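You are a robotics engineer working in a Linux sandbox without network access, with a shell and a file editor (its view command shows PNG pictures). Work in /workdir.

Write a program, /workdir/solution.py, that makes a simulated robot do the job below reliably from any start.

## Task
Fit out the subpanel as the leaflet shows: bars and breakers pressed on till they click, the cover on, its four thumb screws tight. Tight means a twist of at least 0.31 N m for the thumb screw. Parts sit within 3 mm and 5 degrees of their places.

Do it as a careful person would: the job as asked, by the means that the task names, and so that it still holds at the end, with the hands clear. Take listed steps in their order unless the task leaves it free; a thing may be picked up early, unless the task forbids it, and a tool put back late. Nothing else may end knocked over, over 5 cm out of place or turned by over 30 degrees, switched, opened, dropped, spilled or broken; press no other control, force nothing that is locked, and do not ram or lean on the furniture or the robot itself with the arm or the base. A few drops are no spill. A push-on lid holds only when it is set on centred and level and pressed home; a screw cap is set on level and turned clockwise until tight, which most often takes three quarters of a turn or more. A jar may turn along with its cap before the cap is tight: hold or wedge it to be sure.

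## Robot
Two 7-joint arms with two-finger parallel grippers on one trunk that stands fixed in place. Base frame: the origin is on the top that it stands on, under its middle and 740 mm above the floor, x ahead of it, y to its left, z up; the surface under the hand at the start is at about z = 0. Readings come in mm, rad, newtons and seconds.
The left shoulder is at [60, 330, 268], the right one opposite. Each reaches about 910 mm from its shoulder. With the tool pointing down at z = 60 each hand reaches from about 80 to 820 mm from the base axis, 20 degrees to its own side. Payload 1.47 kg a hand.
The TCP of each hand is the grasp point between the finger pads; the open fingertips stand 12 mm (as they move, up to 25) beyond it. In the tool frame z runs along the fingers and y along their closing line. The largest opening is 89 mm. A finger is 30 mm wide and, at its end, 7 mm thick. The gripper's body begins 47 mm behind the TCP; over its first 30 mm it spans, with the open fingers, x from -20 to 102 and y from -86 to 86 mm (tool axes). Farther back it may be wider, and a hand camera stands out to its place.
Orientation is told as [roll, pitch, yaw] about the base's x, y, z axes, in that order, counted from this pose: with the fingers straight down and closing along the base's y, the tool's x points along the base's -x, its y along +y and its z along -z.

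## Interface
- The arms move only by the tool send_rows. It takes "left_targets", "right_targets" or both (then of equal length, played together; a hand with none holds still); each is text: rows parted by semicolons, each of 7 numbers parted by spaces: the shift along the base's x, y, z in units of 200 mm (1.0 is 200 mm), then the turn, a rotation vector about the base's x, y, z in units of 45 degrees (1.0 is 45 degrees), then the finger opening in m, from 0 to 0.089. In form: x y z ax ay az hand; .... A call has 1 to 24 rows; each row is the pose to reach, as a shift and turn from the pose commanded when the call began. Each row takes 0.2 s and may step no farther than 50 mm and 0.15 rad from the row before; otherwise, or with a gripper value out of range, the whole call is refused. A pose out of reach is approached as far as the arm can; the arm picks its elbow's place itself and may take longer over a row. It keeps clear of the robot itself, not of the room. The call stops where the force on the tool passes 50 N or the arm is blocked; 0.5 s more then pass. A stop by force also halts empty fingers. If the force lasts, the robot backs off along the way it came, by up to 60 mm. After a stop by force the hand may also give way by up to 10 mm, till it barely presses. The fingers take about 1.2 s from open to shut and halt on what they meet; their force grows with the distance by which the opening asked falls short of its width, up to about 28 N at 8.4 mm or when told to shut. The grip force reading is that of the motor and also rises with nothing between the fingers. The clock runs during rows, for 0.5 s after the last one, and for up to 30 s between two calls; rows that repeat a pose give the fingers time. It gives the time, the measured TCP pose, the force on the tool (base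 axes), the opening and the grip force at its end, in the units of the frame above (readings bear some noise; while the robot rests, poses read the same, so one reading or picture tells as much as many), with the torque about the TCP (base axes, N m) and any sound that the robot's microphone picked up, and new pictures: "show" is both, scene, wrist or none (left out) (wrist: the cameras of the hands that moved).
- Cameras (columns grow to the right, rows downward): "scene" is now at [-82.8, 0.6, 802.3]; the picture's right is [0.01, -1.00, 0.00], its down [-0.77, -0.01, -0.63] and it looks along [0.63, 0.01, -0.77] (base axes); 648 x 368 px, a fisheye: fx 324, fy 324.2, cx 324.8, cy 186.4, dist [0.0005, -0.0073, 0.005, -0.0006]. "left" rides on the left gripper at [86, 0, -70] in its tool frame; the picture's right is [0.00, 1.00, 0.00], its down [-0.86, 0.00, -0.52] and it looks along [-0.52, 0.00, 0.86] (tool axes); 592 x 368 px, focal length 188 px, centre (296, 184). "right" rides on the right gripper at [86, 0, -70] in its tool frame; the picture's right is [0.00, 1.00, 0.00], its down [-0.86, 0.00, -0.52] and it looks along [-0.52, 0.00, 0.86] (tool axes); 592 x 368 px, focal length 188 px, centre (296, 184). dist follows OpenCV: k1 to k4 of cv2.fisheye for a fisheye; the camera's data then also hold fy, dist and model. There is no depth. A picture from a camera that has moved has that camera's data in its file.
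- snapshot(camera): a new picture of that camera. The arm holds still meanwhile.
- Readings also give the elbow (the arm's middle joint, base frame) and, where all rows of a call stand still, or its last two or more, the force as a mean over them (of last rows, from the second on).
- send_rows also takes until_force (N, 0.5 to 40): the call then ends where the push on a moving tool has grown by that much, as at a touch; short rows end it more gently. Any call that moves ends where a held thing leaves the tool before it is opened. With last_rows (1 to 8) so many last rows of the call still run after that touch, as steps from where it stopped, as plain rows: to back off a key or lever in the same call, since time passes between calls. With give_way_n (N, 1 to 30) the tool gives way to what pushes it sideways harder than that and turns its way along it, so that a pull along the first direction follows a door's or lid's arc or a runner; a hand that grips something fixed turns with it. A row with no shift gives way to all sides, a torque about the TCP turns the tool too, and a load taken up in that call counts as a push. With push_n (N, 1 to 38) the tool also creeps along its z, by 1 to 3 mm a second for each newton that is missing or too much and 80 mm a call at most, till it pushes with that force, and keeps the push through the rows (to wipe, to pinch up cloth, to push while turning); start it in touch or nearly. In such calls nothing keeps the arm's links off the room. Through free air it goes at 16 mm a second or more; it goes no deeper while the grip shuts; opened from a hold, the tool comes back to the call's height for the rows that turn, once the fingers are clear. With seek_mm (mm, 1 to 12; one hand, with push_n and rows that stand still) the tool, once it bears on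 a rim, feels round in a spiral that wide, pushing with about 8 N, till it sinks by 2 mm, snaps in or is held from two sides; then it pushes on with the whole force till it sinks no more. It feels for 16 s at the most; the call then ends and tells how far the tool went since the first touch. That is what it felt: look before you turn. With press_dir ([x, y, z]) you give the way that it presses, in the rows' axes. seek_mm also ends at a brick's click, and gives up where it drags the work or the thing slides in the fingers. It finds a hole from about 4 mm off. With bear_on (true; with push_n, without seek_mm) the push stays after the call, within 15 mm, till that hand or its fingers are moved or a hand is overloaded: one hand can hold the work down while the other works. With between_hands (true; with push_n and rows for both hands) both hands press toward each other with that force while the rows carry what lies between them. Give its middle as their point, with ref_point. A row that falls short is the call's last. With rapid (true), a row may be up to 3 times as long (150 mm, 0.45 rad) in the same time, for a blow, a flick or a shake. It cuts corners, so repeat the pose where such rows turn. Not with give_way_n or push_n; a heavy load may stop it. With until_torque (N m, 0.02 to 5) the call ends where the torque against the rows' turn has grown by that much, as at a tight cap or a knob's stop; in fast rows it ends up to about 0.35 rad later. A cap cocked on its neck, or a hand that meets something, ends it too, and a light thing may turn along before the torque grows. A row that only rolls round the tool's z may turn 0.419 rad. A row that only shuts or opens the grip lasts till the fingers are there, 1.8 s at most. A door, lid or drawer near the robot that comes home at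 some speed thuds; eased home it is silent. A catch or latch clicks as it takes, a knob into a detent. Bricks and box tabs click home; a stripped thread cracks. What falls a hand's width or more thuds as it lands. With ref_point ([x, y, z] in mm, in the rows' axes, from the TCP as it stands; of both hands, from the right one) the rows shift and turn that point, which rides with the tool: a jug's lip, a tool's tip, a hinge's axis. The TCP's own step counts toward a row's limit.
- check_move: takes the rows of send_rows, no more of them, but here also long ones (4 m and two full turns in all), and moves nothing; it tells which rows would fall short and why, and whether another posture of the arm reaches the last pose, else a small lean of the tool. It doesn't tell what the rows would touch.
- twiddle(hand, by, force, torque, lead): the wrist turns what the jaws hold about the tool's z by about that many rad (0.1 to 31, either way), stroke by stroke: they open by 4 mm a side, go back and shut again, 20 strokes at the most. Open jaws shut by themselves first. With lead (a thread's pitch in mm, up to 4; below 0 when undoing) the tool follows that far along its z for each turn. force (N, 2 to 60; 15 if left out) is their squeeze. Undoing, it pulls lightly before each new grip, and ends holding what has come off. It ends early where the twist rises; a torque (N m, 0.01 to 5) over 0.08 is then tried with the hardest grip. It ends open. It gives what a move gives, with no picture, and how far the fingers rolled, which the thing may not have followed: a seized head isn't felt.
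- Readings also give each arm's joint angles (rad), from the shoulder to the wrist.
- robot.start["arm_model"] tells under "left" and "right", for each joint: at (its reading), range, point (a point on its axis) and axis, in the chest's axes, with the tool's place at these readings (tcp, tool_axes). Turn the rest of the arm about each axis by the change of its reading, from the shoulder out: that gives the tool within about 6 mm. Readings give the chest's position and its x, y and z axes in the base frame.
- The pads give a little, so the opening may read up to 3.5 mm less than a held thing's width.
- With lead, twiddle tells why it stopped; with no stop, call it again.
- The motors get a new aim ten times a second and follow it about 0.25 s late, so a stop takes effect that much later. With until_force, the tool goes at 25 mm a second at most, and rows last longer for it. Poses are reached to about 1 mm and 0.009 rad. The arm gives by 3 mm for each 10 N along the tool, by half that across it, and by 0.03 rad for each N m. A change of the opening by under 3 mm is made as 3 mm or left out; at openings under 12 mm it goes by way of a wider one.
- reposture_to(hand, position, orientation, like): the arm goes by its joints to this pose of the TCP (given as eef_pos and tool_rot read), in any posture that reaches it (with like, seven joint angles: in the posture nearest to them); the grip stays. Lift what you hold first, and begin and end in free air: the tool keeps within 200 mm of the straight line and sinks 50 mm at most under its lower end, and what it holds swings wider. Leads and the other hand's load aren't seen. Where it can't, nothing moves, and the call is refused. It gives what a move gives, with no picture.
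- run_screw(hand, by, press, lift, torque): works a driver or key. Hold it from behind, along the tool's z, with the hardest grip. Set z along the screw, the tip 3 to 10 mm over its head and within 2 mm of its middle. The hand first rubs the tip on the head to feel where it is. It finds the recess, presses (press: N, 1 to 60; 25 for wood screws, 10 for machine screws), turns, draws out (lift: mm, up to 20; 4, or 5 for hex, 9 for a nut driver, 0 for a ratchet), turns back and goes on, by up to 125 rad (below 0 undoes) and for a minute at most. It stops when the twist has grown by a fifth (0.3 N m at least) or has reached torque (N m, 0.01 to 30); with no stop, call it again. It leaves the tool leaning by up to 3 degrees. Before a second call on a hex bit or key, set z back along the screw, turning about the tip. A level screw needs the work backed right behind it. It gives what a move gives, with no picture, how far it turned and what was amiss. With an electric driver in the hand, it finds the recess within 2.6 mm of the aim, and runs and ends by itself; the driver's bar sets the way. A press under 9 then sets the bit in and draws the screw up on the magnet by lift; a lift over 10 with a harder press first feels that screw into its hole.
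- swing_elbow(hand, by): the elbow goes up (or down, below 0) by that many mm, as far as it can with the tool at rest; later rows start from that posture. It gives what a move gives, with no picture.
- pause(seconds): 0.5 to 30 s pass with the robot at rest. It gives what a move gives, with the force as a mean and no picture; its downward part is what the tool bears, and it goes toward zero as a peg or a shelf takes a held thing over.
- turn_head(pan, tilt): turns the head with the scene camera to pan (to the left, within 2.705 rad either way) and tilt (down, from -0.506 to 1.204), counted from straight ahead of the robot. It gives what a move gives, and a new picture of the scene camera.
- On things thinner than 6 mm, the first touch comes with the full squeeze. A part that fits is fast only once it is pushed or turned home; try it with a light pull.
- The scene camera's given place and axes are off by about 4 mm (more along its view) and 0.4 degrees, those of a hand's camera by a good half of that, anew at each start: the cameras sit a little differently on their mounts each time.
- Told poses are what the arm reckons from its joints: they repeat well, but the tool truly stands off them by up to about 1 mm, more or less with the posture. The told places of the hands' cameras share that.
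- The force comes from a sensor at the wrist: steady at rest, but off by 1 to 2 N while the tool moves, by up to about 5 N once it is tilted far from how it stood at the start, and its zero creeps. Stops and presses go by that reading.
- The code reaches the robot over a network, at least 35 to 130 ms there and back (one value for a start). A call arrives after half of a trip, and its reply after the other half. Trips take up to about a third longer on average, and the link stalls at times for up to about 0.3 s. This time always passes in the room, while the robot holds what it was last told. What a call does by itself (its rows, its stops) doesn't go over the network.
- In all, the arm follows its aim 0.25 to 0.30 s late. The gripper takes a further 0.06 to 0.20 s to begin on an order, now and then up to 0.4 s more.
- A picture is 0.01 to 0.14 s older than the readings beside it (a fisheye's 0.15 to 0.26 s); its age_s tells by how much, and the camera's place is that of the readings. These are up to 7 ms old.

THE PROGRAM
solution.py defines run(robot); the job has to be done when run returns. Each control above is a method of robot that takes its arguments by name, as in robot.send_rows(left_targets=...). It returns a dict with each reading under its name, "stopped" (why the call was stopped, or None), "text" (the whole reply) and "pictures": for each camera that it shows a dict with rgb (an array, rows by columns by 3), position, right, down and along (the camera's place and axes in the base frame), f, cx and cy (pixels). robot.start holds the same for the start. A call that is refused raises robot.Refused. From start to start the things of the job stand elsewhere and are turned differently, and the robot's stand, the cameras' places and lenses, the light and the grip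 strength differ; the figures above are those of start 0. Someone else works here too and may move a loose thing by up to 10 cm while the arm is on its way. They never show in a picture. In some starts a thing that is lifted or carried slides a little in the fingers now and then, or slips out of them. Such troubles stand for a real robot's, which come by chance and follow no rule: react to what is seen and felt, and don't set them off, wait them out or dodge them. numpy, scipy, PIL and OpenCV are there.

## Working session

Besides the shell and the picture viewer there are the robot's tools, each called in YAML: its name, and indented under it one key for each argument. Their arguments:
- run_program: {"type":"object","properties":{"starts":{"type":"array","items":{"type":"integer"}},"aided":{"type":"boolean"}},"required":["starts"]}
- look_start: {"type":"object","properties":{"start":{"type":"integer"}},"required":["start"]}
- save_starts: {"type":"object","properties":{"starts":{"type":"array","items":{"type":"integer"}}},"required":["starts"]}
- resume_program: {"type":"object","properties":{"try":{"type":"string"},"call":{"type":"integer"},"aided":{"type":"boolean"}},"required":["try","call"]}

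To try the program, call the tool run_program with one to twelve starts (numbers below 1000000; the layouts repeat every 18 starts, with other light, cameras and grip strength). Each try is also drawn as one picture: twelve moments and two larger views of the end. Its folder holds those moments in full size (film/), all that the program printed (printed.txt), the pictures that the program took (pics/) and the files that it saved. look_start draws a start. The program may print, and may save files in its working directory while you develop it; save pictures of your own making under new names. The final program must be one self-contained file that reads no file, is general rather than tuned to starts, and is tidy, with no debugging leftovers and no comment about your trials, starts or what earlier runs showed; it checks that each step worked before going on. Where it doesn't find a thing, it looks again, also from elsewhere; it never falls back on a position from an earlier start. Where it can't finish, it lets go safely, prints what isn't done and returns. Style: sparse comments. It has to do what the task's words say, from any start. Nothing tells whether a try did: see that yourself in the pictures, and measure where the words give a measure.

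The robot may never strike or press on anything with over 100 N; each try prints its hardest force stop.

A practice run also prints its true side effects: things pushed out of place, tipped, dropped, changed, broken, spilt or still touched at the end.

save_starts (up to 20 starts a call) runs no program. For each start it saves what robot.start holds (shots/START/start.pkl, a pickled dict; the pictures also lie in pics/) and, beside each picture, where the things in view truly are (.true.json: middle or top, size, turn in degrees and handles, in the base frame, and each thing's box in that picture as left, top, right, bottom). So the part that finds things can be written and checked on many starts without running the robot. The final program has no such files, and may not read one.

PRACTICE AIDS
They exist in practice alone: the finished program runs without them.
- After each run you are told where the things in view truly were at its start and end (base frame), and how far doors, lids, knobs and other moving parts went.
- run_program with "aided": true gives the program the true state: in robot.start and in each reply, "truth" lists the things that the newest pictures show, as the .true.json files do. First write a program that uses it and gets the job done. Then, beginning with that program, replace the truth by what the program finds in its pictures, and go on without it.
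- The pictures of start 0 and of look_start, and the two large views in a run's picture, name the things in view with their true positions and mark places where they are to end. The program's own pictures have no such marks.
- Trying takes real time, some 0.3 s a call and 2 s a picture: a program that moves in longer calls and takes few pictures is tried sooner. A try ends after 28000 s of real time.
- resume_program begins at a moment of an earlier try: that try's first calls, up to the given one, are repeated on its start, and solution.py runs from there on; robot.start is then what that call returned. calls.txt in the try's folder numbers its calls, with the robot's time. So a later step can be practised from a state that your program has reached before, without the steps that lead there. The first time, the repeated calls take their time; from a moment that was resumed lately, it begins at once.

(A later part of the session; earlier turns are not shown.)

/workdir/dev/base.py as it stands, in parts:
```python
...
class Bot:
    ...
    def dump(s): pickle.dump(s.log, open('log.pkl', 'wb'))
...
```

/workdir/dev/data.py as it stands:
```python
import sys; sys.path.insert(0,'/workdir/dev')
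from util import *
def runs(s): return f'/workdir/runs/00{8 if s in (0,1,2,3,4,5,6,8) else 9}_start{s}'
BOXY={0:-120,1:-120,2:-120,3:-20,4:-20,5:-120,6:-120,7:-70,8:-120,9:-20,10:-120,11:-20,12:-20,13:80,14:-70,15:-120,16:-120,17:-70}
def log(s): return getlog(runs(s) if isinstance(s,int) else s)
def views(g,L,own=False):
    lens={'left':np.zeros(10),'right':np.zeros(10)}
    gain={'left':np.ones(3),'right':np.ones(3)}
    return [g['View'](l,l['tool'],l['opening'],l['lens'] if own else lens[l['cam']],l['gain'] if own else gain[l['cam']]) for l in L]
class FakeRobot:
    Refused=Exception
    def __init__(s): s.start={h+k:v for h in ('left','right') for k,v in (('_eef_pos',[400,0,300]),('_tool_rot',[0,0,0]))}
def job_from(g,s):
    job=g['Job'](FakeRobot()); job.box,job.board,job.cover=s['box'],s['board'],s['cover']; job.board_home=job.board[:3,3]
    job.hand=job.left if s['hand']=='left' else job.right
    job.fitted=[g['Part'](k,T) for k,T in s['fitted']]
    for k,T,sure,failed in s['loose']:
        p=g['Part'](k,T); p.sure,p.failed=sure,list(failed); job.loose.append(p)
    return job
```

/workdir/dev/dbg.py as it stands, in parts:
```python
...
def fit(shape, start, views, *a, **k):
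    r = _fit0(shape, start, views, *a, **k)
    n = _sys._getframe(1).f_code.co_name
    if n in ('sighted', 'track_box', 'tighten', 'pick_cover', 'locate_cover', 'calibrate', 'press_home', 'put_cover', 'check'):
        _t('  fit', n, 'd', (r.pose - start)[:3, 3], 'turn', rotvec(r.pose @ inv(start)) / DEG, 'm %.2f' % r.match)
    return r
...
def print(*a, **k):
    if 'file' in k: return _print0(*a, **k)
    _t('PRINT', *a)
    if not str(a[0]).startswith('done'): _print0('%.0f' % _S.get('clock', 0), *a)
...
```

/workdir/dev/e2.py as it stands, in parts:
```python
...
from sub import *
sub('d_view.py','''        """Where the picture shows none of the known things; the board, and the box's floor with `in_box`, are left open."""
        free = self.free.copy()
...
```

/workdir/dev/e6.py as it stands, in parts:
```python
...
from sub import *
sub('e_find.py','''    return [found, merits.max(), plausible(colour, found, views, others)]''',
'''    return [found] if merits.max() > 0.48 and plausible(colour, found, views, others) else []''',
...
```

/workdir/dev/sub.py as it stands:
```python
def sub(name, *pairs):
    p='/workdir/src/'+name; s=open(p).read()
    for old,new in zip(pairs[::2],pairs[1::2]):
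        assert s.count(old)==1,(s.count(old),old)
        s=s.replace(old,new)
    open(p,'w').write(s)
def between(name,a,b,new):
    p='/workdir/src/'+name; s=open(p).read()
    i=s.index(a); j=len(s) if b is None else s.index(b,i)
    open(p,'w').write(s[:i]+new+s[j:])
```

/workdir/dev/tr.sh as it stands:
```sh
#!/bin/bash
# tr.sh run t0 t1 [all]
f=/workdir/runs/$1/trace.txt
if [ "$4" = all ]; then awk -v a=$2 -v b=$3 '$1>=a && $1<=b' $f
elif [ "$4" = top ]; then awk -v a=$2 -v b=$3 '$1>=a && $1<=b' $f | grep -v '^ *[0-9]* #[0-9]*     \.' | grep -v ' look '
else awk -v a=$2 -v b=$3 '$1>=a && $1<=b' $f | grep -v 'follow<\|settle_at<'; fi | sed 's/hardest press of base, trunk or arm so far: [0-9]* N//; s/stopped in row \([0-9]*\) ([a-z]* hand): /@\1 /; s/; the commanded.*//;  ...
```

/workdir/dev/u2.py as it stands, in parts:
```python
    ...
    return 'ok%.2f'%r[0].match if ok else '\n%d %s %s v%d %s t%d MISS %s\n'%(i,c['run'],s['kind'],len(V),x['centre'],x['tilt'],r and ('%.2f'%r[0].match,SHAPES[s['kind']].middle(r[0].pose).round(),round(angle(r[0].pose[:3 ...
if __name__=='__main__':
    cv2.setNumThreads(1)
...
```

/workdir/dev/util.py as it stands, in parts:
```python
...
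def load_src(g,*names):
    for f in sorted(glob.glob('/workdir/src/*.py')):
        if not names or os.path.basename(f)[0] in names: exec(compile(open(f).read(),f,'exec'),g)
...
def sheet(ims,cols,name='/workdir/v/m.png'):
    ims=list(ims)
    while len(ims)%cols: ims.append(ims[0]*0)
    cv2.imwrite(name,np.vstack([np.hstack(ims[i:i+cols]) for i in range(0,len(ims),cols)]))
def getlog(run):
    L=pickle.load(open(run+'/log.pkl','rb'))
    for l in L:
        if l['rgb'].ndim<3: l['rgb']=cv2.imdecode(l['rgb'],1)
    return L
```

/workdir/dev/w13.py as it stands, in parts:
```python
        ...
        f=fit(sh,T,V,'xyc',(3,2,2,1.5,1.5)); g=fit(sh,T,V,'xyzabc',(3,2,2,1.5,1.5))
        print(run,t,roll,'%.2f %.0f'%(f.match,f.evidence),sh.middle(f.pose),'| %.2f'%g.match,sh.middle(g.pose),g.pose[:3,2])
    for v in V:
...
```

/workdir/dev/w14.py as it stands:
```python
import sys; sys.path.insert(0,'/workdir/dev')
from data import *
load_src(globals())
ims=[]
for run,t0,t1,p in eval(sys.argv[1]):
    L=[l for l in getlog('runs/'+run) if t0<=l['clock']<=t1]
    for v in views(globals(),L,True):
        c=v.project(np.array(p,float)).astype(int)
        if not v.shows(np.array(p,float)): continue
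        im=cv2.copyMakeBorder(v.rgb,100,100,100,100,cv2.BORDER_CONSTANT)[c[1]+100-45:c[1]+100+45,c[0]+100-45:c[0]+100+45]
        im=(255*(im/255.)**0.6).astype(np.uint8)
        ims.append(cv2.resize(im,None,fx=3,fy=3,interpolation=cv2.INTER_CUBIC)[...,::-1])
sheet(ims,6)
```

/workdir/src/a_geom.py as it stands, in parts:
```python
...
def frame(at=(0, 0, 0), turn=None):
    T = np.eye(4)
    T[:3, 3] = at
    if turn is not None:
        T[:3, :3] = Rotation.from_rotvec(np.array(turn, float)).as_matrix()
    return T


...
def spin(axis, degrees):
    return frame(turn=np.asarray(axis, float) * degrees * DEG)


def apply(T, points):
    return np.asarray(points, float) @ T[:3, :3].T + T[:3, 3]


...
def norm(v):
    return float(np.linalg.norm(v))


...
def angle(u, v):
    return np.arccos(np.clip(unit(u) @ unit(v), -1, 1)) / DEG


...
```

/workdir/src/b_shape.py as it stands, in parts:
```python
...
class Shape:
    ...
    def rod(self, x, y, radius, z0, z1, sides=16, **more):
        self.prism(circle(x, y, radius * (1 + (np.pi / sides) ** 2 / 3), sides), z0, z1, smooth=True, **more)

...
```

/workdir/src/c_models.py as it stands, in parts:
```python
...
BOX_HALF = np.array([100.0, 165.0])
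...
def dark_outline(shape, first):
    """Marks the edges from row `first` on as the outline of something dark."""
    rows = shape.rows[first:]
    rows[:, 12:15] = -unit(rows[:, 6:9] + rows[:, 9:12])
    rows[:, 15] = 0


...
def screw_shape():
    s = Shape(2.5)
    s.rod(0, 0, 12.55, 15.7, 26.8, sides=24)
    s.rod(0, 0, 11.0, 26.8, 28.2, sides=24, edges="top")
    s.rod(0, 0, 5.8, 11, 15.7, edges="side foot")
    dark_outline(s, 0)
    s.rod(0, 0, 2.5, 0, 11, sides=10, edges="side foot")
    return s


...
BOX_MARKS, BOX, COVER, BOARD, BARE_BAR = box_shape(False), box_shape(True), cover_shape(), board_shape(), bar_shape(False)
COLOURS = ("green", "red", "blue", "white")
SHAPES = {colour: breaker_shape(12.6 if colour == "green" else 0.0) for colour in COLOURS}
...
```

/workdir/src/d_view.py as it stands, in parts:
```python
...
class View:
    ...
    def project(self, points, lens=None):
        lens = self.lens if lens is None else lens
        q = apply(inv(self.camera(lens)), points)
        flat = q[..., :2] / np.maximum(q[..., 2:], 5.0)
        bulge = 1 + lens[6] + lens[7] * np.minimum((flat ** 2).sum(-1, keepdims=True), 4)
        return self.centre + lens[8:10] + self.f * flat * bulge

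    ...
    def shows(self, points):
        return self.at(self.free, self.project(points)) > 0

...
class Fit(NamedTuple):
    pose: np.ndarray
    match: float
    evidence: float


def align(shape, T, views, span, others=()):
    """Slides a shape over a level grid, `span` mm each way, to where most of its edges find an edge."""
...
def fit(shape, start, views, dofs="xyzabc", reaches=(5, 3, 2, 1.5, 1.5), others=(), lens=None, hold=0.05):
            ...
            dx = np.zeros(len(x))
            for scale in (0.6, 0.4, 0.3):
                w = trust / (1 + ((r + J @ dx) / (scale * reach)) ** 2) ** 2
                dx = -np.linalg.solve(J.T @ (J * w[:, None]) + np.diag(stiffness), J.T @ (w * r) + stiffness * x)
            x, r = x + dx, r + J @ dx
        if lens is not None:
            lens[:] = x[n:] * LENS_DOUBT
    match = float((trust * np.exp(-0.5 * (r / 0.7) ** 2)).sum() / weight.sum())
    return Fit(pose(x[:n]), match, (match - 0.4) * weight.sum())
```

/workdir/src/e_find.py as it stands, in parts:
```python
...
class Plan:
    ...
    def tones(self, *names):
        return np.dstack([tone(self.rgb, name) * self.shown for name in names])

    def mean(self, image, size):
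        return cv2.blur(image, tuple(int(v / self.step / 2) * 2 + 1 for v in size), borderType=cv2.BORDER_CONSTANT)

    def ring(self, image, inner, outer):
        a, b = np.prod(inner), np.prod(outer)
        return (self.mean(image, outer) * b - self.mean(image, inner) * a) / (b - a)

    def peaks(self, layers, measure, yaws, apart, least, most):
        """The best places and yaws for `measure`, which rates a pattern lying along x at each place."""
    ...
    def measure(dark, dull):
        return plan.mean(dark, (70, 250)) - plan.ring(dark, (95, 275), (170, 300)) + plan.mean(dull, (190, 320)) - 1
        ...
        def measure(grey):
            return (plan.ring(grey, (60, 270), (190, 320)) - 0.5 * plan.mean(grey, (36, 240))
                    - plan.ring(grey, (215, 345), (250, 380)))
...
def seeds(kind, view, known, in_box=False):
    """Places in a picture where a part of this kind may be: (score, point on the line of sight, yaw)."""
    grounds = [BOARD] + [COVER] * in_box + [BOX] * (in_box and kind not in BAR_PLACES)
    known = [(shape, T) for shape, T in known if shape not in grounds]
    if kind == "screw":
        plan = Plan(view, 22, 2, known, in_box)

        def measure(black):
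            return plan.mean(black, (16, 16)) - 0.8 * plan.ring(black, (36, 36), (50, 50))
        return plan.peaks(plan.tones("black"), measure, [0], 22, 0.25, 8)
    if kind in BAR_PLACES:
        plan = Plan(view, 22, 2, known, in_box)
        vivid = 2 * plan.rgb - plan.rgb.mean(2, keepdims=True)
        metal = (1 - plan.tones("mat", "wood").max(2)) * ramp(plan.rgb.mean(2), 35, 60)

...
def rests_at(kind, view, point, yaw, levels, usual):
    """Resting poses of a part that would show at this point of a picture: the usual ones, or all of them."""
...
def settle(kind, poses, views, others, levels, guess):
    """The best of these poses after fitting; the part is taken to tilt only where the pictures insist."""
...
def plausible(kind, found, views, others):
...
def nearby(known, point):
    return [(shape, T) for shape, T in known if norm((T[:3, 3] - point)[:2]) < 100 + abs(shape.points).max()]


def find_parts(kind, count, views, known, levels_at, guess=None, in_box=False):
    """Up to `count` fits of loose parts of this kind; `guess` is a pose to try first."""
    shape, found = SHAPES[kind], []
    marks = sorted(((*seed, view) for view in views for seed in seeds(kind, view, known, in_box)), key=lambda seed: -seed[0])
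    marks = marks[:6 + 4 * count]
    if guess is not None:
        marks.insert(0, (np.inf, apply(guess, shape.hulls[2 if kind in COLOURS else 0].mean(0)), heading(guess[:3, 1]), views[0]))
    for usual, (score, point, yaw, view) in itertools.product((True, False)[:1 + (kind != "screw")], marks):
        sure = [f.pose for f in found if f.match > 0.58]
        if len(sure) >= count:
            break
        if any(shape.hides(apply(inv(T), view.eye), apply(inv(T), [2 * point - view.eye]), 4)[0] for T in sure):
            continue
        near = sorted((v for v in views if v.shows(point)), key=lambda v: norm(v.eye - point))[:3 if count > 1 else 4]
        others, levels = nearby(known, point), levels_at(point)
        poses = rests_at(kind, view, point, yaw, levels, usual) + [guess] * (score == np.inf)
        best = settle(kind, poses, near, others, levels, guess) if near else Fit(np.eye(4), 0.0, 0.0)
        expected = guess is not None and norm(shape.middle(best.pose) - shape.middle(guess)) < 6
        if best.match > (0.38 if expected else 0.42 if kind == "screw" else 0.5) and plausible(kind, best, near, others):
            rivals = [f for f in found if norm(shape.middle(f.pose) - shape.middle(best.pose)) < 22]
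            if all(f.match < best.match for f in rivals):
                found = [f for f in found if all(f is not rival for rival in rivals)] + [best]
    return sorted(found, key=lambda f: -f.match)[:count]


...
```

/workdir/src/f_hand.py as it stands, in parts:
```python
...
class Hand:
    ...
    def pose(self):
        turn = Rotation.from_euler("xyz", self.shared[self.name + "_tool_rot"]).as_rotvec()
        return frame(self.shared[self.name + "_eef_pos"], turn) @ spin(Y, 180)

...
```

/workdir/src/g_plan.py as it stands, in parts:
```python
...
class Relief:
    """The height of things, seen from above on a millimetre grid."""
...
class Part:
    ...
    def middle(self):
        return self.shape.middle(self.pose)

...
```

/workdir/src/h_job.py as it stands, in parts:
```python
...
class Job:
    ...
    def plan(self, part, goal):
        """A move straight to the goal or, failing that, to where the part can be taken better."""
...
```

View /workdir/v/m.png

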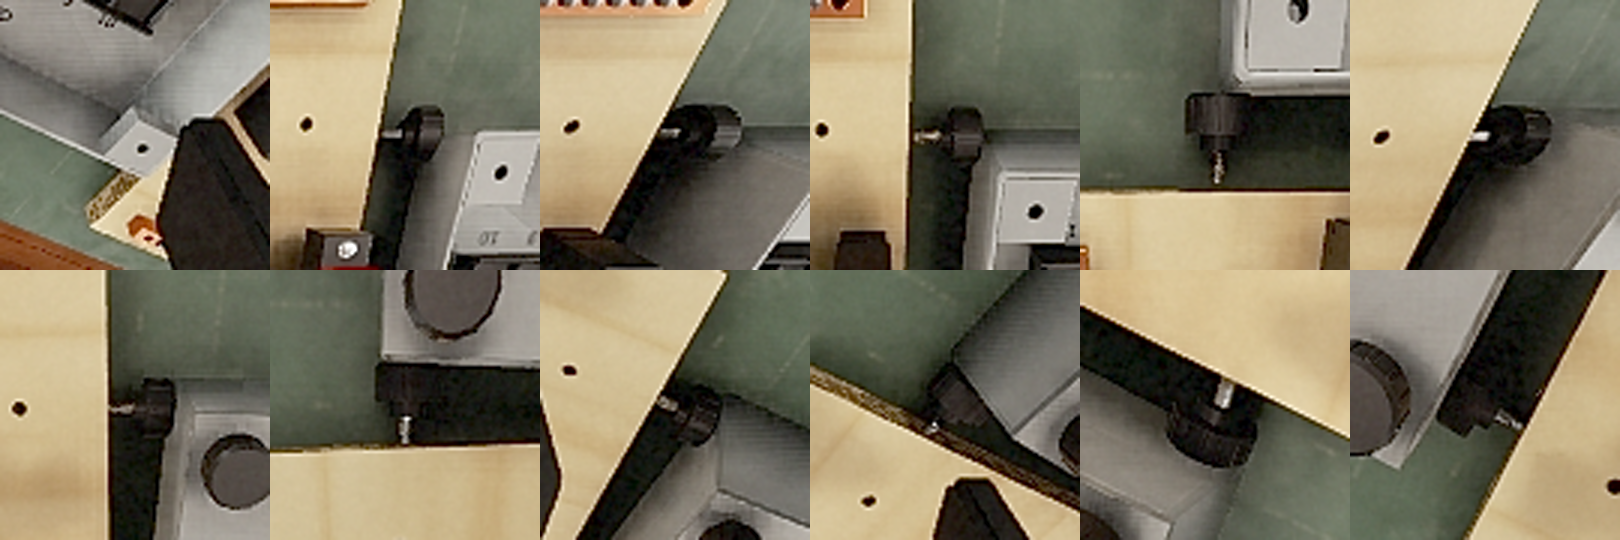

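```bash
cd /workdir && cat > dev/w15.py <<'EOF'
import sys; sys.path.insert(0,'/workdir/dev')
from data import *
load_src(globals())
run=sys.argv[1]; p=np.array(eval(sys.argv[2]),float)
L=getlog('runs/'+run); S=pickle.load(open('runs/%s/states.pkl'%run,'rb'))
s=[s for s in S if s['what'].startswith('install')][0]
V=views(globals(),[l for l in L if 'survey' in l['tag']][:4],True)
known=[(BOX,s['box']),(BOARD,s['board'])]+[(SHAPES[q[0]],q[1]) for q in s['loose'] if q[0] in COLOURS]
levels=Relief(known).levels
allm=sorted(((*seed,k) for k,v in enumerate(V) for seed in seeds('screw',v,known)),key=lambda m:-m[0])
print(len(allm))
for n,(sc,pt,yaw,k) in enumerate(allm):
    if norm((pt-p)[:2])<30:
        view=V[k]; near=sorted((v for v in V if v.shows(pt)),key=lambda v:norm(v.eye-pt))[:3]
        others=nearby(known,pt)
        b=settle('screw',rests_at('screw',view,pt,yaw,levels(pt),True),near,others,levels(pt),None)
        print(n,k,'%.2f'%sc,pt,levels(pt),'%.2f'%b.match,SHAPES['screw'].middle(b.pose),b.pose[:3,2],plausible('screw',b,near,others))
sh=SHAPES['screw']
T=frame(p)@spin(X,90)@frame(-sh.centre)
f=fit(sh,T,V,'xyzabc',(4,3,2,1.5,1.5),known); print(f.match,sh.middle(f.pose),f.pose[:3,2])
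print([('%.2f'%f.match,sh.middle(f.pose)) for f in find_parts('screw',4,V,known,levels)])
EOF
python3 dev/w15.py 029_start130 "(598,159,12.5)"
```

```text
32
12 3 0.75 [602.54 156.92  22.  ] [0.0, 17.700000762939453, 55.400001525878906] 0.40 [599.06 159.39  12.63] [ 0. -1.  0.] True
13 1 0.71 [606.67 169.54  22.  ] [0.0, 17.700000762939453, 55.400001525878906] 0.40 [599.07 159.39  12.63] [ 0. -1.  0.] True
14 0 0.70 [583.57 169.53  22.  ] [0.0, 17.700000762939453, 55.400001525878906] 0.24 [584.45 173.53   9.98] [ 0.   -0.83  0.56] True
16 2 0.67 [605.67 156.44  22.  ] [0.0, 17.700000762939453, 55.400001525878906] 0.40 [599.06 159.39  12.63] [ 0. -1.  0.] True
20 3 0.61 [568.54 160.92  22.  ] [0.0, 17.700000762939453, 55.400001525878906] 0.16 [569.72 160.66  58.49] [0. 0. 1.] True
30 1 0.51 [584.67 171.54  22.  ] [0.0, 17.700000762939453, 55.400001525878906] 0.24 [584.44 173.6    9.98] [-0.   -0.83  0.56] True
0.3777565768687965 [598.83 159.59  12.8 ] [-0.01 -1.   -0.02]
[('0.82', array([601.83, 394.7 ,  20.8 ])), ('0.73', array([602.31, 275.09,  20.8 ])), ('0.46', array([688.11, 313.7 ,  14.1 ]))]
```

```bash
cd /workdir && cat > dev/mks.py <<'EOF'
import sys,glob,re; sys.path.insert(0,'/workdir/dev')
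from data import *
load_src(globals())
rng=np.random.default_rng(0); out=[]
for d in sorted(glob.glob('runs/0*/states.pkl')):
    run=d.split('/')[1]
    if int(run[:3])<28: continue
    S=[s for s in pickle.load(open(d,'rb')) if s['what']=='inspect' and s['kind']=='screw']
    if not S: continue
    L=getlog('runs/'+run); nn=0; npos=0
    for j,s in enumerate(S):
        end=S[j+1]['look'] if j+1<len(S) else len(L)
        ls=[]
        for l in L[s['look']:min(end,s['look']+4)]:
            if 'inspect' not in l['tag']: break
            if ls and norm((l['tool']-ls[0]['tool'])[:2,3])>60: break
            ls.append(l)
        if len(ls)<2: continue
        tr=[np.array(t['centre'],float) for l in ls for t in (l['truth'] or []) if t['name']=='thumb screw']
        tr=[np.array(t) for t in {tuple(t) for t in tr}]
        kn=[SHAPES[q[0]].middle(q[1]) for q in s['fitted']+s['loose'] if q[0]=='screw']
        free=[t for t in tr if all(norm(t-k)>8 for k in kn)]
        near=[t for t in free if norm((t-s['point'])[:2])<45]
        if not near:
            nn+=1
            if nn>14 and rng.random()>0.1: continue
        else:
            npos+=1
            if npos>16 and rng.random()>0.3: continue
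        out.append(dict(run=run,t=ls[0]['clock'],s=s,ls=ls,free=free,near=near))
pickle.dump(out,open('v/screws.pkl','wb')); print(len(out),sum(bool(o['near']) for o in out))
EOF
python3 dev/mks.py
cat > dev/u6.py <<'EOF'
import sys; sys.path.insert(0,'/workdir/dev')
from data import *
from multiprocessing import Pool
load_src(globals())
D=pickle.load(open('v/screws.pkl','rb')); sh=SHAPES['screw']
def one(i):
    d=D[i]; s=d['s']; V=views(globals(),d['ls'],True)
    known=[(BOX,s['box']),(BOARD,s['board'])]+[(COVER,s['cover'])]*(s['cover'] is not None)+[(SHAPES[k],T) for k,T in s['fitted']]+[(SHAPES[p[0]],p[1]) for p in s['loose']]
    inb=bool((abs(apply(inv(s['box']),s['point'])[:2])<BOX_HALF+40).all())
    r=find_parts('screw',1,V,known,Relief(known).levels,s['guess'],inb)
    if not r: return (i,'miss' if d['near'] else 'none',0,None,None)
    m=sh.middle(r[0].pose); e=min([norm(m-t) for t in d['free']],default=99)
    return (i,'hit' if e<5 else 'off' if e<25 else 'ghost',r[0].match,r[0].pose,r[0].evidence)
if __name__=='__main__':
    with Pool(2) as p: R=p.map(one,range(len(D)))
    pickle.dump(R,open('v/u6.pkl','wb'))
    from collections import Counter
    print(Counter(r[1] for r in R))
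    for kind in ('hit','off','ghost'): print(kind,' '.join('%.2f'%m for m in sorted(r[2] for r in R if r[1]==kind)[:30]))
    for r in R:
        d=D[r[0]]
        if r[1] in sys.argv[1:]: print(r[0],r[1],d['run'][1:].replace('_start','/'),int(d['t']),len(d['ls']),'g' if d['s']['guess'] is not None else '-',d['near'][:1],*([] if r[3] is None else ['%.2f %.0f'%(r[2],r[4]),sh.middle(r[3]).round(),int(angle(r[3][:3,2],Z))]))
EOF
time python3 dev/u6.py miss off ghost | cut -c1-200
```

```text
219 134
Counter({'hit': 112, 'none': 48, 'ghost': 41, 'miss': 14, 'off': 4})
hit 0.40 0.41 0.42 0.44 0.45 0.45 0.45 0.48 0.48 0.49 0.49 0.49 0.50 0.51 0.51 0.54 0.55 0.57 0.58 0.58 0.58 0.60 0.60 0.60 0.60 0.60 0.60 0.61 0.61 0.61
off 0.64 0.65 0.70 0.75
ghost 0.42 0.42 0.43 0.44 0.45 0.46 0.47 0.48 0.49 0.49 0.50 0.50 0.50 0.50 0.52 0.53 0.53 0.55 0.58 0.59 0.63 0.68 0.70 0.71 0.71 0.76 0.77 0.80 0.81 0.82
3 ghost 28/103 1760 2 g [array([ 422., -111.,   12.])] 0.85 7 [651. -96.  10.] 55
4 ghost 28/103 1815 2 - [array([ 422., -111.,   12.])] 0.82 6 [659. -85.  13.] 89
6 miss 28/103 1869 4 - [array([581., -68.,  62.])]
7 ghost 28/103 1885 4 - [] 0.53 2 [536. 277.  13.] 89
11 miss 28/103 2092 4 g [array([ 423., -111.,   12.])]
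46 off 28/107 2072 2 g [array([575.,  78.,  68.])] 0.70 27 [581.  78.  64.] 0
47 off 28/107 2324 4 g [array([575.,  73.,  68.])] 0.64 32 [580.  77.  63.] 0
48 off 28/107 2587 2 g [array([578.,  70.,  68.])] 0.75 16 [581.  75.  63.] 0
53 ghost 28/107 2719 2 - [] 0.77 4 [ 410. -110.   13.] 89
66 ghost 28/107 3699 4 - [] 0.53 10 [ 582. -219.   70.] 175
68 miss 28/107 3881 4 - [array([ 555.,  -17., -728.])]
69 ghost 28/107 3933 4 - [] 0.52 4 [469.  83.  13.] 89
70 ghost 28/107 4627 2 - [] 0.71 3 [583.  18.  13.] 89
74 ghost 28/107 5155 2 - [] 0.63 3 [584.  -8.  13.] 89
77 ghost 29/110 1072 4 g [array([632.,  29.,  14.])] 0.68 3 [ 585. -211.   10.] 55
78 off 29/110 1144 2 g [array([464., 188.,  32.])] 0.65 23 [463. 188.  18.] 2
95 ghost 29/115 1178 4 - [] 0.50 5 [726. 288.  10.] 56
99 ghost 29/115 1280 2 - [] 0.84 4 [ 586. -173.   10.] 55
100 ghost 29/115 1312 2 g [] 0.70 3 [591.  11.  13.] 89
102 ghost 29/115 1374 4 - [] 0.49 4 [724. 289.  10.] 55
103 ghost 29/115 1406 4 - [] 0.58 2 [396.  65.  13.] 89
105 ghost 29/115 1471 4 - [] 0.59 5 [ 585. -159.   13.] 89
106 ghost 29/115 1507 2 - [] 0.71 3 [583.   2.  10.] 56
107 ghost 29/115 1544 4 g [] 0.42 2 [724. 183.  10.] 55
109 ghost 29/115 1930 4 - [] 0.47 5 [725. 301.  14.] 180
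110 ghost 29/115 1985 4 - [] 0.42 1 [556. -16.  71.] 89
113 ghost 29/115 3161 4 - [] 0.49 6 [726. 234.  10.] 55
114 ghost 29/115 3268 4 - [] 0.50 4 [725. 288.  10.] 56
115 ghost 29/115 3553 4 g [] 0.48 4 [720. 174.  13.] 89
116 ghost 29/115 3714 4 - [] 0.45 3 [726. 233.  10.] 55
119 ghost 29/115 4078 4 - [] 0.46 3 [726. 288.  10.] 55
120 ghost 29/115 4386 4 - [] 0.50 5 [724.  14.  10.] 55
130 ghost 29/118 1352 2 - [] 0.55 1 [ 588. -217.   10.] 56
133 ghost 29/118 1426 4 - [] 0.50 7 [401. -60.  13.] 89
134 miss 29/118 1476 4 g [array([535.,  63.,  14.])]
137 miss 29/118 1573 4 - [array([535.,  63.,  14.])]
142 miss 29/118 1675 4 - [array([535.,  63.,  14.])]
147 miss 29/118 2081 4 - [array([535.,  63.,  14.])]
150 miss 29/118 2453 4 - [array([535.,  63.,  14.])]
151 miss 29/118 2496 4 - [array([535.,  63.,  14.])]
153 miss 29/118 2910 4 - [array([535.,  63.,  14.])]
154 miss 29/118 2953 4 - [array([535.,  63.,  14.])]
157 miss 29/118 3376 4 - [array([535.,  63.,  14.])]
159 miss 29/118 3800 4 - [array([535.,  63.,  14.])]
203 miss 29/130 1284 4 - [array([599., 140.,  62.])]
204 ghost 29/130 1297 4 - [array([606., 172.,  12.])] 0.43 4 [766. 172.  10.] 55
205 ghost 29/130 1331 4 - [] 0.44 2 [789. 203.  13.] 89
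207 ghost 29/130 1419 2 g [array([606., 172.,  12.])] 0.76 33 [599. 140.  63.] 0
208 ghost 29/130 1458 2 g [array([606., 172.,  12.])] 0.84 20 [599. 140.  62.] 0
209 ghost 29/130 1492 2 g [array([606., 172.,  12.])] 0.82 19 [599. 140.  62.] 0
210 ghost 29/130 1509 2 g [array([606., 172.,  12.])] 0.82 19 [599. 140.  62.] 0
211 ghost 29/130 1547 2 g [array([606., 172.,  12.])] 0.83 19 [599. 140.  62.] 0
212 ghost 29/130 1566 2 g [array([606., 172.,  12.])] 0.83 39 [599. 140.  63.] 0
213 ghost 29/130 1601 2 g [array([606., 172.,  12.])] 0.83 38 [599. 140.  62.] 0
214 ghost 29/130 1634 2 g [array([606., 172.,  12.])] 0.81 19 [599. 140.  62.] 0
215 ghost 29/130 1672 2 g [array([606., 172.,  12.])] 0.84 20 [599. 141.  62.] 0
216 ghost 29/130 1704 2 g [array([606., 172.,  12.])] 0.80 18 [599. 140.  62.] 0
217 ghost 29/130 1721 2 g [array([606., 172.,  12.])] 0.86 21 [599. 140.  62.] 0
218 ghost 29/130 1795 2 g [array([606., 172.,  12.])] 0.83 19 [599. 140.  62.] 0
real	2m18.511s
user	4m11.305s
sys	0m3.895s
```

```bash
cd /workdir && cat > dev/w16.py <<'EOF'
import sys; sys.path.insert(0,'/workdir/dev')
from data import *
load_src(globals())
D=pickle.load(open('v/screws.pkl','rb')); ims=[]
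for i in eval(sys.argv[1]):
    d=D[i]; p=d['near'][0]; row=[]
    for v in views(globals(),d['ls'],True):
        c=v.project(p).astype(int).clip(0,[591,367])
        im=cv2.copyMakeBorder(v.rgb,100,100,100,100,cv2.BORDER_CONSTANT)[c[1]+100-36:c[1]+100+36,c[0]+100-36:c[0]+100+36]
        im=(255*(im/255.)**0.6).astype(np.uint8)
        row.append(cv2.resize(im,None,fx=3,fy=3,interpolation=cv2.INTER_CUBIC)[...,::-1])
    ims+=row+[0*row[0]]*(4-len(row))
sheet(ims,8)
EOF
python3 dev/w16.py "[134,137,142,147,11,204]"
```

```text
(no output)
```

View /workdir/v/m.png

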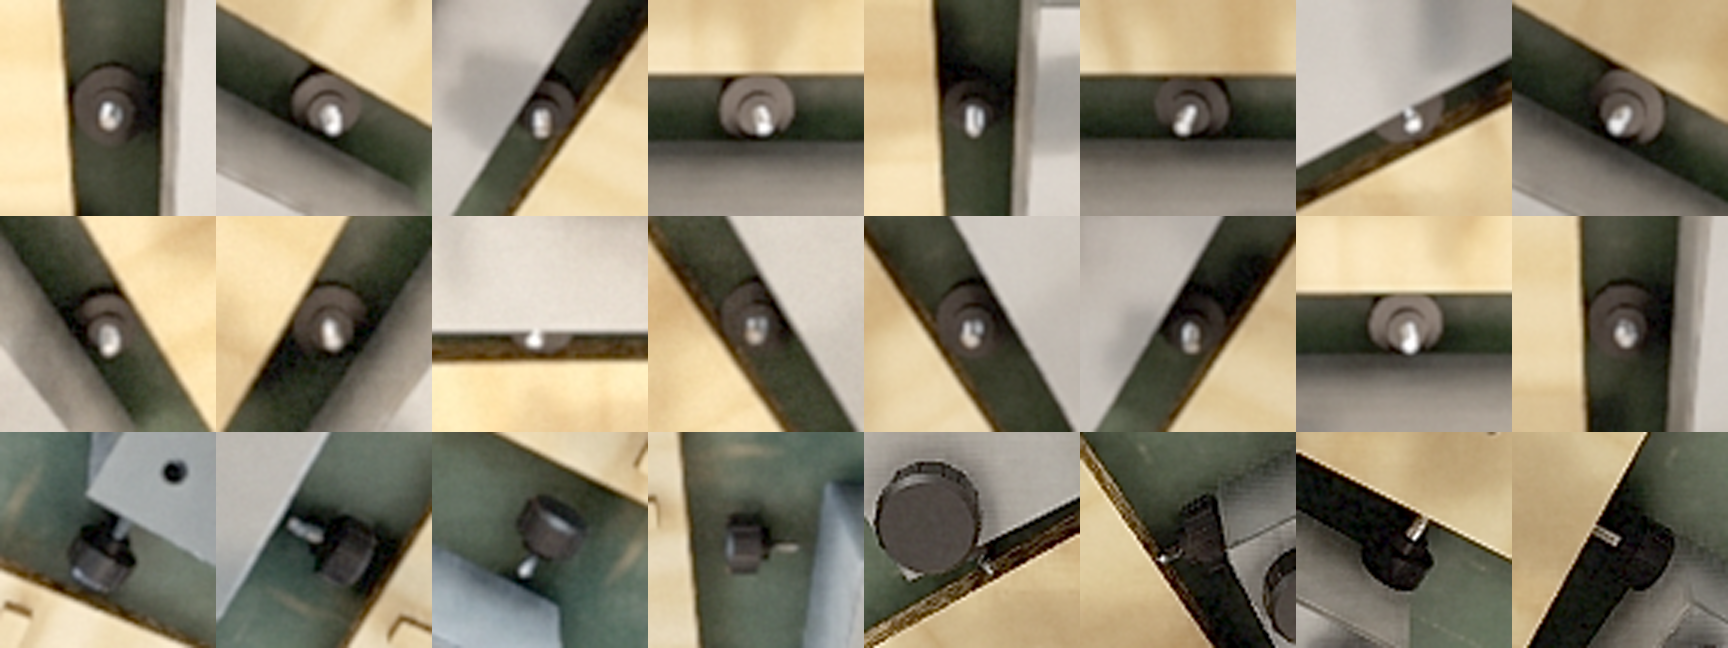

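```bash
cd /workdir && cat > /tmp/e4.py <<'EOF'
import sys; sys.path.insert(0,'dev')
from sub import sub, between
sub('d_view.py', '''    evidence: float

''', '''    evidence: float
    count: float = 0.0

''', '''    return Fit(pose(x[:n]), match, (match - 0.4) * weight.sum())''', '''    return Fit(pose(x[:n]), match, (match - 0.4) * weight.sum(), weight.sum())''')
EOF
python3 /tmp/e4.py
python3 - <<'EOF'
import re
s=open('/workdir/dev/u6.py').read()
s=s.replace("D=pickle.load","import os\nexec(os.environ.get('PATCH',''))\nD=pickle.load").replace("r[0].evidence)","r[0].count)")
s=s.replace("    with Pool(2) as p: R=p.map(one,range(len(D)))","    bad=set(range(207,219))|{3,4,6,11,46,47,48,68,203}\n    with Pool(2) as p: R=p.map(one,[i for i in range(len(D)) if i not in bad])")
s=s.replace("' '.join('%.2f'%m for m in sorted(r[2] for r in R if r[1]==kind)[:30])","' '.join('%.2f/%.0f'%m for m in sorted([(r[2],r[4]) for r in R if r[1]==kind],key=lambda m:m[0]*m[1]/(m[1]+15))[::1 if kind=='hit' else -1][:22])")
open('/workdir/dev/u6.py','w').write(s)
EOF
python3 dev/u6.py; PATCH="SHAPES['screw'].rows[:,12:15]=0" python3 dev/u6.py miss off
```

```text
Counter({'hit': 112, 'none': 48, 'ghost': 27, 'miss': 10, 'off': 1})
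hit 0.40/204 0.41/207 0.42/208 0.45/128 0.44/207 0.45/179 0.45/202 0.48/180 0.48/232 0.49/178 0.49/180 0.49/192 0.51/157 0.51/180 0.50/239 0.61/64 0.61/73 0.58/99 0.54/241 0.55/239 0.60/90 0.58/121
off 0.65/90
ghost 0.53/74 0.50/68 0.49/67 0.43/119 0.47/65 0.59/27 0.50/47 0.50/45 0.50/46 0.49/46 0.52/36 0.48/50 0.45/68 0.42/67 0.77/12 0.46/46 0.84/10 0.44/44 0.71/10 0.70/10 0.42/29 0.68/10
Counter({'hit': 117, 'ghost': 39, 'none': 34, 'miss': 8})
hit 0.46/208 0.48/128 0.46/205 0.46/222 0.48/208 0.49/208 0.50/209 0.50/231 0.50/202 0.52/157 0.53/119 0.53/180 0.52/216 0.53/239 0.55/180 0.55/180 0.64/64 0.57/179 0.56/240 0.64/74 0.58/180 0.62/99
off 
ghost 0.69/37 0.66/36 0.57/63 0.57/54 0.58/49 0.65/29 0.67/24 0.50/68 0.50/67 0.71/20 0.45/118 0.49/59 0.49/58 0.58/30 0.53/39 0.51/45 0.49/46 0.49/46 0.52/36 0.45/67 0.47/50 0.73/15
137 miss 29/118 1573 4 - [array([535.,  63.,  14.])]
142 miss 29/118 1675 4 - [array([535.,  63.,  14.])]
147 miss 29/118 2081 4 - [array([535.,  63.,  14.])]
150 miss 29/118 2453 4 - [array([535.,  63.,  14.])]
151 miss 29/118 2496 4 - [array([535.,  63.,  14.])]
154 miss 29/118 2953 4 - [array([535.,  63.,  14.])]
157 miss 29/118 3376 4 - [array([535.,  63.,  14.])]
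159 miss 29/118 3800 4 - [array([535.,  63.,  14.])]
```

```bash
cd /workdir && cat > /tmp/e5.py <<'EOF'
import sys; sys.path.insert(0,'dev')
from sub import sub, between
sub('c_models.py', '''    s.rod(0, 0, 5.8, 11, 15.7, edges="side foot")
    dark_outline(s, 0)
''', '''    s.rod(0, 0, 5.8, 11, 15.7, edges="side foot")
''')
sub('e_find.py', '''        def measure(black):
            return plan.mean(black, (16, 16)) - 0.8 * plan.ring(black, (36, 36), (50, 50))
        return plan.peaks(plan.tones("black"), measure, [0], 22, 0.25, 8)
''', '''        def measure(black, plain):
            # In deep shadow everything is black, but the mat keeps its tint.
            return sum(plan.mean(knob, (16, 16)) - 0.8 * plan.ring(knob, (36, 36), (50, 50)) for knob in (black / 2, black * plain / 2))
        return plan.peaks(plan.tones("black", "plain"), measure, [0], 22, 0.2, 8)
''',
'''        if best.match > (0.38 if expected else 0.42 if kind == "screw" else 0.5) and''', '''        if kind == "screw":
            best = best._replace(match=min(best.match, 1.15 * best.match * best.count / (best.count + 30)))
        if best.match > (0.38 if expected else 0.42 if kind == "screw" else 0.5) and''')
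EOF
python3 /tmp/e5.py; sed -i 's/key=lambda m:m\[0\]\*m\[1\]\/(m\[1\]+15)/key=lambda m:m[0]/' dev/u6.py; python3 dev/u6.py miss off ghost; python3 dev/w15.py 029_start130 "(598,159,12.5)" | tail -1
```

```text
Counter({'hit': 128, 'none': 69, 'miss': 1})
hit 0.42/273 0.42/196 0.44/285 0.44/284 0.44/238 0.45/284 0.45/259 0.45/281 0.46/160 0.46/277 0.46/201 0.47/273 0.47/284 0.47/259 0.47/277 0.47/275 0.47/275 0.48/260 0.48/153 0.48/82 0.49/95 0.49/264
off 
ghost 
147 miss 29/118 2081 4 - [array([535.,  63.,  14.])]
[('0.72', array([601.85, 394.77,  20.8 ])), ('0.68', array([602.37, 275.04,  20.8 ])), ('0.60', array([688.24, 313.5 ,  14.1 ])), ('0.43', array([599.26, 159.41,  12.62]))]
```

```bash
cd /workdir && sed -i 's/(0.38 if expected else 0.42 if kind == "screw" else 0.5)/(0.34 if expected else 0.34 if kind == "screw" else 0.5)/' src/e_find.py && python3 dev/u6.py miss off | cut -c1-300; cat > dev/u7.py <<'EOF'
import sys,glob; sys.path.insert(0,'/workdir/dev')
from data import *
from multiprocessing import Pool
load_src(globals())
sh=SHAPES['screw']
def one(run):
    L=getlog('runs/'+run); S=pickle.load(open('runs/%s/states.pkl'%run,'rb'))
    s=[s for s in S if s['what'].startswith('install')]
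    if not s: return run,''
    s=s[0]; ls=[l for l in L if 'survey' in l['tag']][:4]; V=views(globals(),ls,True)
    known=[(BOX,s['box']),(BOARD,s['board'])]+[(SHAPES[q[0]],q[1]) for q in s['loose'] if q[0] in COLOURS]
    tr=[np.array(t) for t in {tuple(t['centre']) for l in ls for t in l['truth'] if t['name']=='thumb screw'}]
    r=find_parts('screw',4,V,known,Relief(known).levels)
    return run,' '.join('%.2f%s'%(f.match,'' if min(norm(sh.middle(f.pose)-t) for t in tr)<5 else '!%s'%sh.middle(f.pose).round()) for f in r)+' /%d'%len(tr)
if __name__=='__main__':
    runs=[d.split('/')[1] for p in sys.argv[1:] for d in sorted(glob.glob('runs/%s_*/states.pkl'%p))]
    with Pool(2) as p:
        for r in p.map(one,runs): print(r[0][1:].replace('_start','/'),r[1],end=' | ')
EOF
python3 dev/u7.py 020 022 028 029
```

```text
Counter({'hit': 129, 'none': 59, 'ghost': 10})
hit 0.41/293 0.42/273 0.42/196 0.44/285 0.44/284 0.44/238 0.45/284 0.45/259 0.45/281 0.46/160 0.46/277 0.46/201 0.47/273 0.47/284 0.47/259 0.47/277 0.47/275 0.47/275 0.48/260 0.48/153 0.48/82 0.49/95
off 
ghost 0.41/49 0.37/40 0.37/72 0.36/67 0.36/80 0.36/29 0.35/168 0.35/150 0.35/16 0.34/35
20/0 0.75 0.72 0.69 0.62 /4 | 20/1 0.78 0.75 0.73 0.59 /4 | 20/10 0.66 0.64 0.61 0.50 /4 | 20/11 0.72 0.65 0.60 0.47 /4 | 20/14 0.67 0.63 0.59 0.58 /4 | 20/16 0.71 0.70 0.66 0.49![626. 385.  13.] /4 | 20/17 0.72 0.71 0.69 0.65 /4 | 20/2 0.71 0.65 0.62 0.55 /4 | 20/3 0.80 0.80 0.76 0.76 /4 | 20/5 0.79 0.75 0.72 0.54 /4 | 20/7 0.78 0.77 0.72 0.69 /4 | 20/9 0.73 0.71 0.71 0.66 /4 | 22/0 0.75 0.71 0.69 0.62 /4 | 22/10  | 22/12 0.76 0.75 0.72 0.63 /4 | 22/13 0.80 0.78 0.76 0.76 /4 | 22/15 0.75 0.75 0.71 0.67 /4 | 22/5 0.76 0.69 0.67 0.54 /4 | 22/6 0.71 0.70 0.67 0.66 /4 | 22/8 0.78 0.76 0.71 0.70 /4 | 28/100 0.73 0.72 0.70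 0.59 /4 | 28/101 0.77 0.67 0.59 0.48 /4 | 28/103 0.77 0.75 0.72 0.70 /4 | 28/104 0.74 0.73 0.70 0.57 /4 | 28/105 0.77 0.75 0.68 0.63 /4 | 28/106 0.68 0.65 0.63 0.59 /4 | 28/107 0.78 0.78 0.74 0.70 /4 | 28/108 0.67 0.65 0.63 0.54 /4 | 28/109 0.73 0.71 0.70 0.57 /4 | 29/110 0.61 0.59 0.57 0.49 /4 | 29/113 0.71 0.66 0.64 0.48 /4 | 29/115 0.80 0.77 0.75 0.73 /4 | 29/117 0.68 0.63 0.63 0.55 /4 | 29/118 0.69 0.66 0.65 0.60 /4 | 29/119 0.63 0.53 0.52 0.41 /4 | 29/122 0.72 0.71 0.69 0.56 /4 | 29/124 0.69 0.66 0.38![508.  60.  13.] 0.36![430.  50.  13.] /4 | 29/125 0.71 0.70 0.69 0.68 /4 | 29/126 0.69 0.67 0.54 0.50 /4 | 29/127 0.65 0.63 0.59 0.59 /4 | 29/130 0.72 0.68 0.60 0.43 /4 | 
```

```bash
cd /workdir && sed -i 's/(0.34 if expected else 0.34 if kind == "screw" else 0.5)/(0.38 if expected or kind == "screw" else 0.5)/' src/e_find.py && python3 dev/w15.py 029_start124 "(615,104,21)" | cut -c1-200;  python3 dev/w15.py 029_start124 "(624,372,12)" | cut -c1-200; dev/tr.sh 029_start124 40 141 top | cut -c1-150 | grep -v "red\|blue\|white\|green"; python3 dev/w14.py "[('029_start124',38,56,(615,104,21)),('029_start124',38,56,(624,372,12))]"
```

```text
32
3 2 0.62 [610.43 103.7   22.  ] [17.700000762939453, 0.0] 0.72 [613.86 104.04  20.8 ] [0. 0. 1.] True
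6 1 0.54 [610.82  95.41  22.  ] [17.700000762939453, 0.0] 0.72 [613.88 104.06  20.8 ] [0. 0. 1.] True
14 3 0.47 [614.01 104.98  22.  ] [17.700000762939453, 0.0] 0.66 [613.7  104.57  20.8 ] [0. 0. 1.] True
0.26546413436046984 [614.64 105.4   20.53] [-0.08 -1.    0.02]
[('0.69', array([613.86, 104.04,  20.8 ])), ('0.66', array([624.89, 371.6 ,  12.08])), ('0.38', array([508.03,  59.87,  12.63]))]
32
2 2 0.62 [630.43 365.7   22.  ] [0.0] 0.66 [624.89 371.6   12.08] [0.24 0.97 0.01] True
12 3 0.48 [628.01 356.98  22.  ] [0.0, 17.700000762939453] 0.66 [624.83 371.58  12.13] [0.25 0.97 0.01] True
19 1 0.40 [628.82 375.41  22.  ] [0.0] 0.66 [624.83 371.58  12.14] [0.25 0.97 0.01] True
0.46766784547532114 [625.34 371.51  12.54] [-0.02 -1.   -0.08]
[('0.69', array([613.86, 104.04,  20.8 ])), ('0.66', array([624.89, 371.6 ,  12.08])), ('0.38', array([508.03,  59.87,  12.63]))]
 50 #39 found copper 4 [('0.57', '[637.2 608.6 18.7] tilt 170 yaw -178.8')] cpu 5
 50 #39 found silver 4 [('0.57', '[697.9 588.4 45.8] tilt 90 yaw -90.6')] cpu 5
 50 #39 SURVEY cpu 60 board [603.9 195.2 0 ] tilt 0 yaw -3.0
 50 #39 screw [613.6 104.6 6.7] tilt 0 yaw 1.3
 50 #39 screw [626.8 399.1 12.6] tilt 90 yaw -89.6
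 50 #39 copper [637.2 608.6 18.7] tilt 170 yaw -178.8
 50 #39 silver [697.9 588.4 45.8] tilt 90 yaw -90.6
 50 #39 PRINT done: finding the box and the parts
 50 #39 INSTALL silver [-72 45 29.6]
 84 #43 found silver 2 [('0.57', '[744.3 725 45.8] tilt 90 yaw -90.6')] cpu 2
 93 #47 found silver 4 [] cpu 5
 93 #47 INSPECT silver [692.1 588.4 45.8] -> None cpu 7
 106 #55 found copper 4 [('0.80', '[650.3 61.7 16.1] tilt 22 yaw -4.7')] cpu 2
 106 #55 found silver 4 [('0.72', '[697 184.7 10 ] tilt 94 yaw -141.9')] cpu 1
 106 #55 SURVEY cpu 43 board [529 199.4 0 ] tilt 0 yaw -3.2
 106 #55 screw [620.5 224.7 6.7] tilt 0 yaw 0.7
 106 #55 screw [617.3 164.2 6.7] tilt 0 yaw -0.3
 106 #55 screw [620.8 358.7 12.6] tilt 92 yaw -130.9
 106 #55 screw [450.4 158.9 17.7] tilt 0 yaw -0.5
 106 #55 copper [650.3 61.7 16.1] tilt 22 yaw -4.7
 106 #55 silver [697 184.7 10 ] tilt 94 yaw -141.9
 140 #59 found silver 2 [('0.82', '[697 184.3 5.9] tilt 90 yaw 175.6')] cpu 1
 140 #59 INSPECT silver [702.8 185 9.6] -> [697 184.3 5.9] tilt 90 yaw 175.6 cpu 1
 140 #59 PLAN none silver [697 184.3 5.9] tilt 90 yaw 175.6 cpu 3.3
 140 #59 PUSH silver
 140 #59 PLAN none silver [695.5 214.2 5.9] tilt 90 yaw 175.6 cpu 3.2
 140 #59 PRINT silver: there is no room to grasp it; trying again
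 140 #59 LET GO
```

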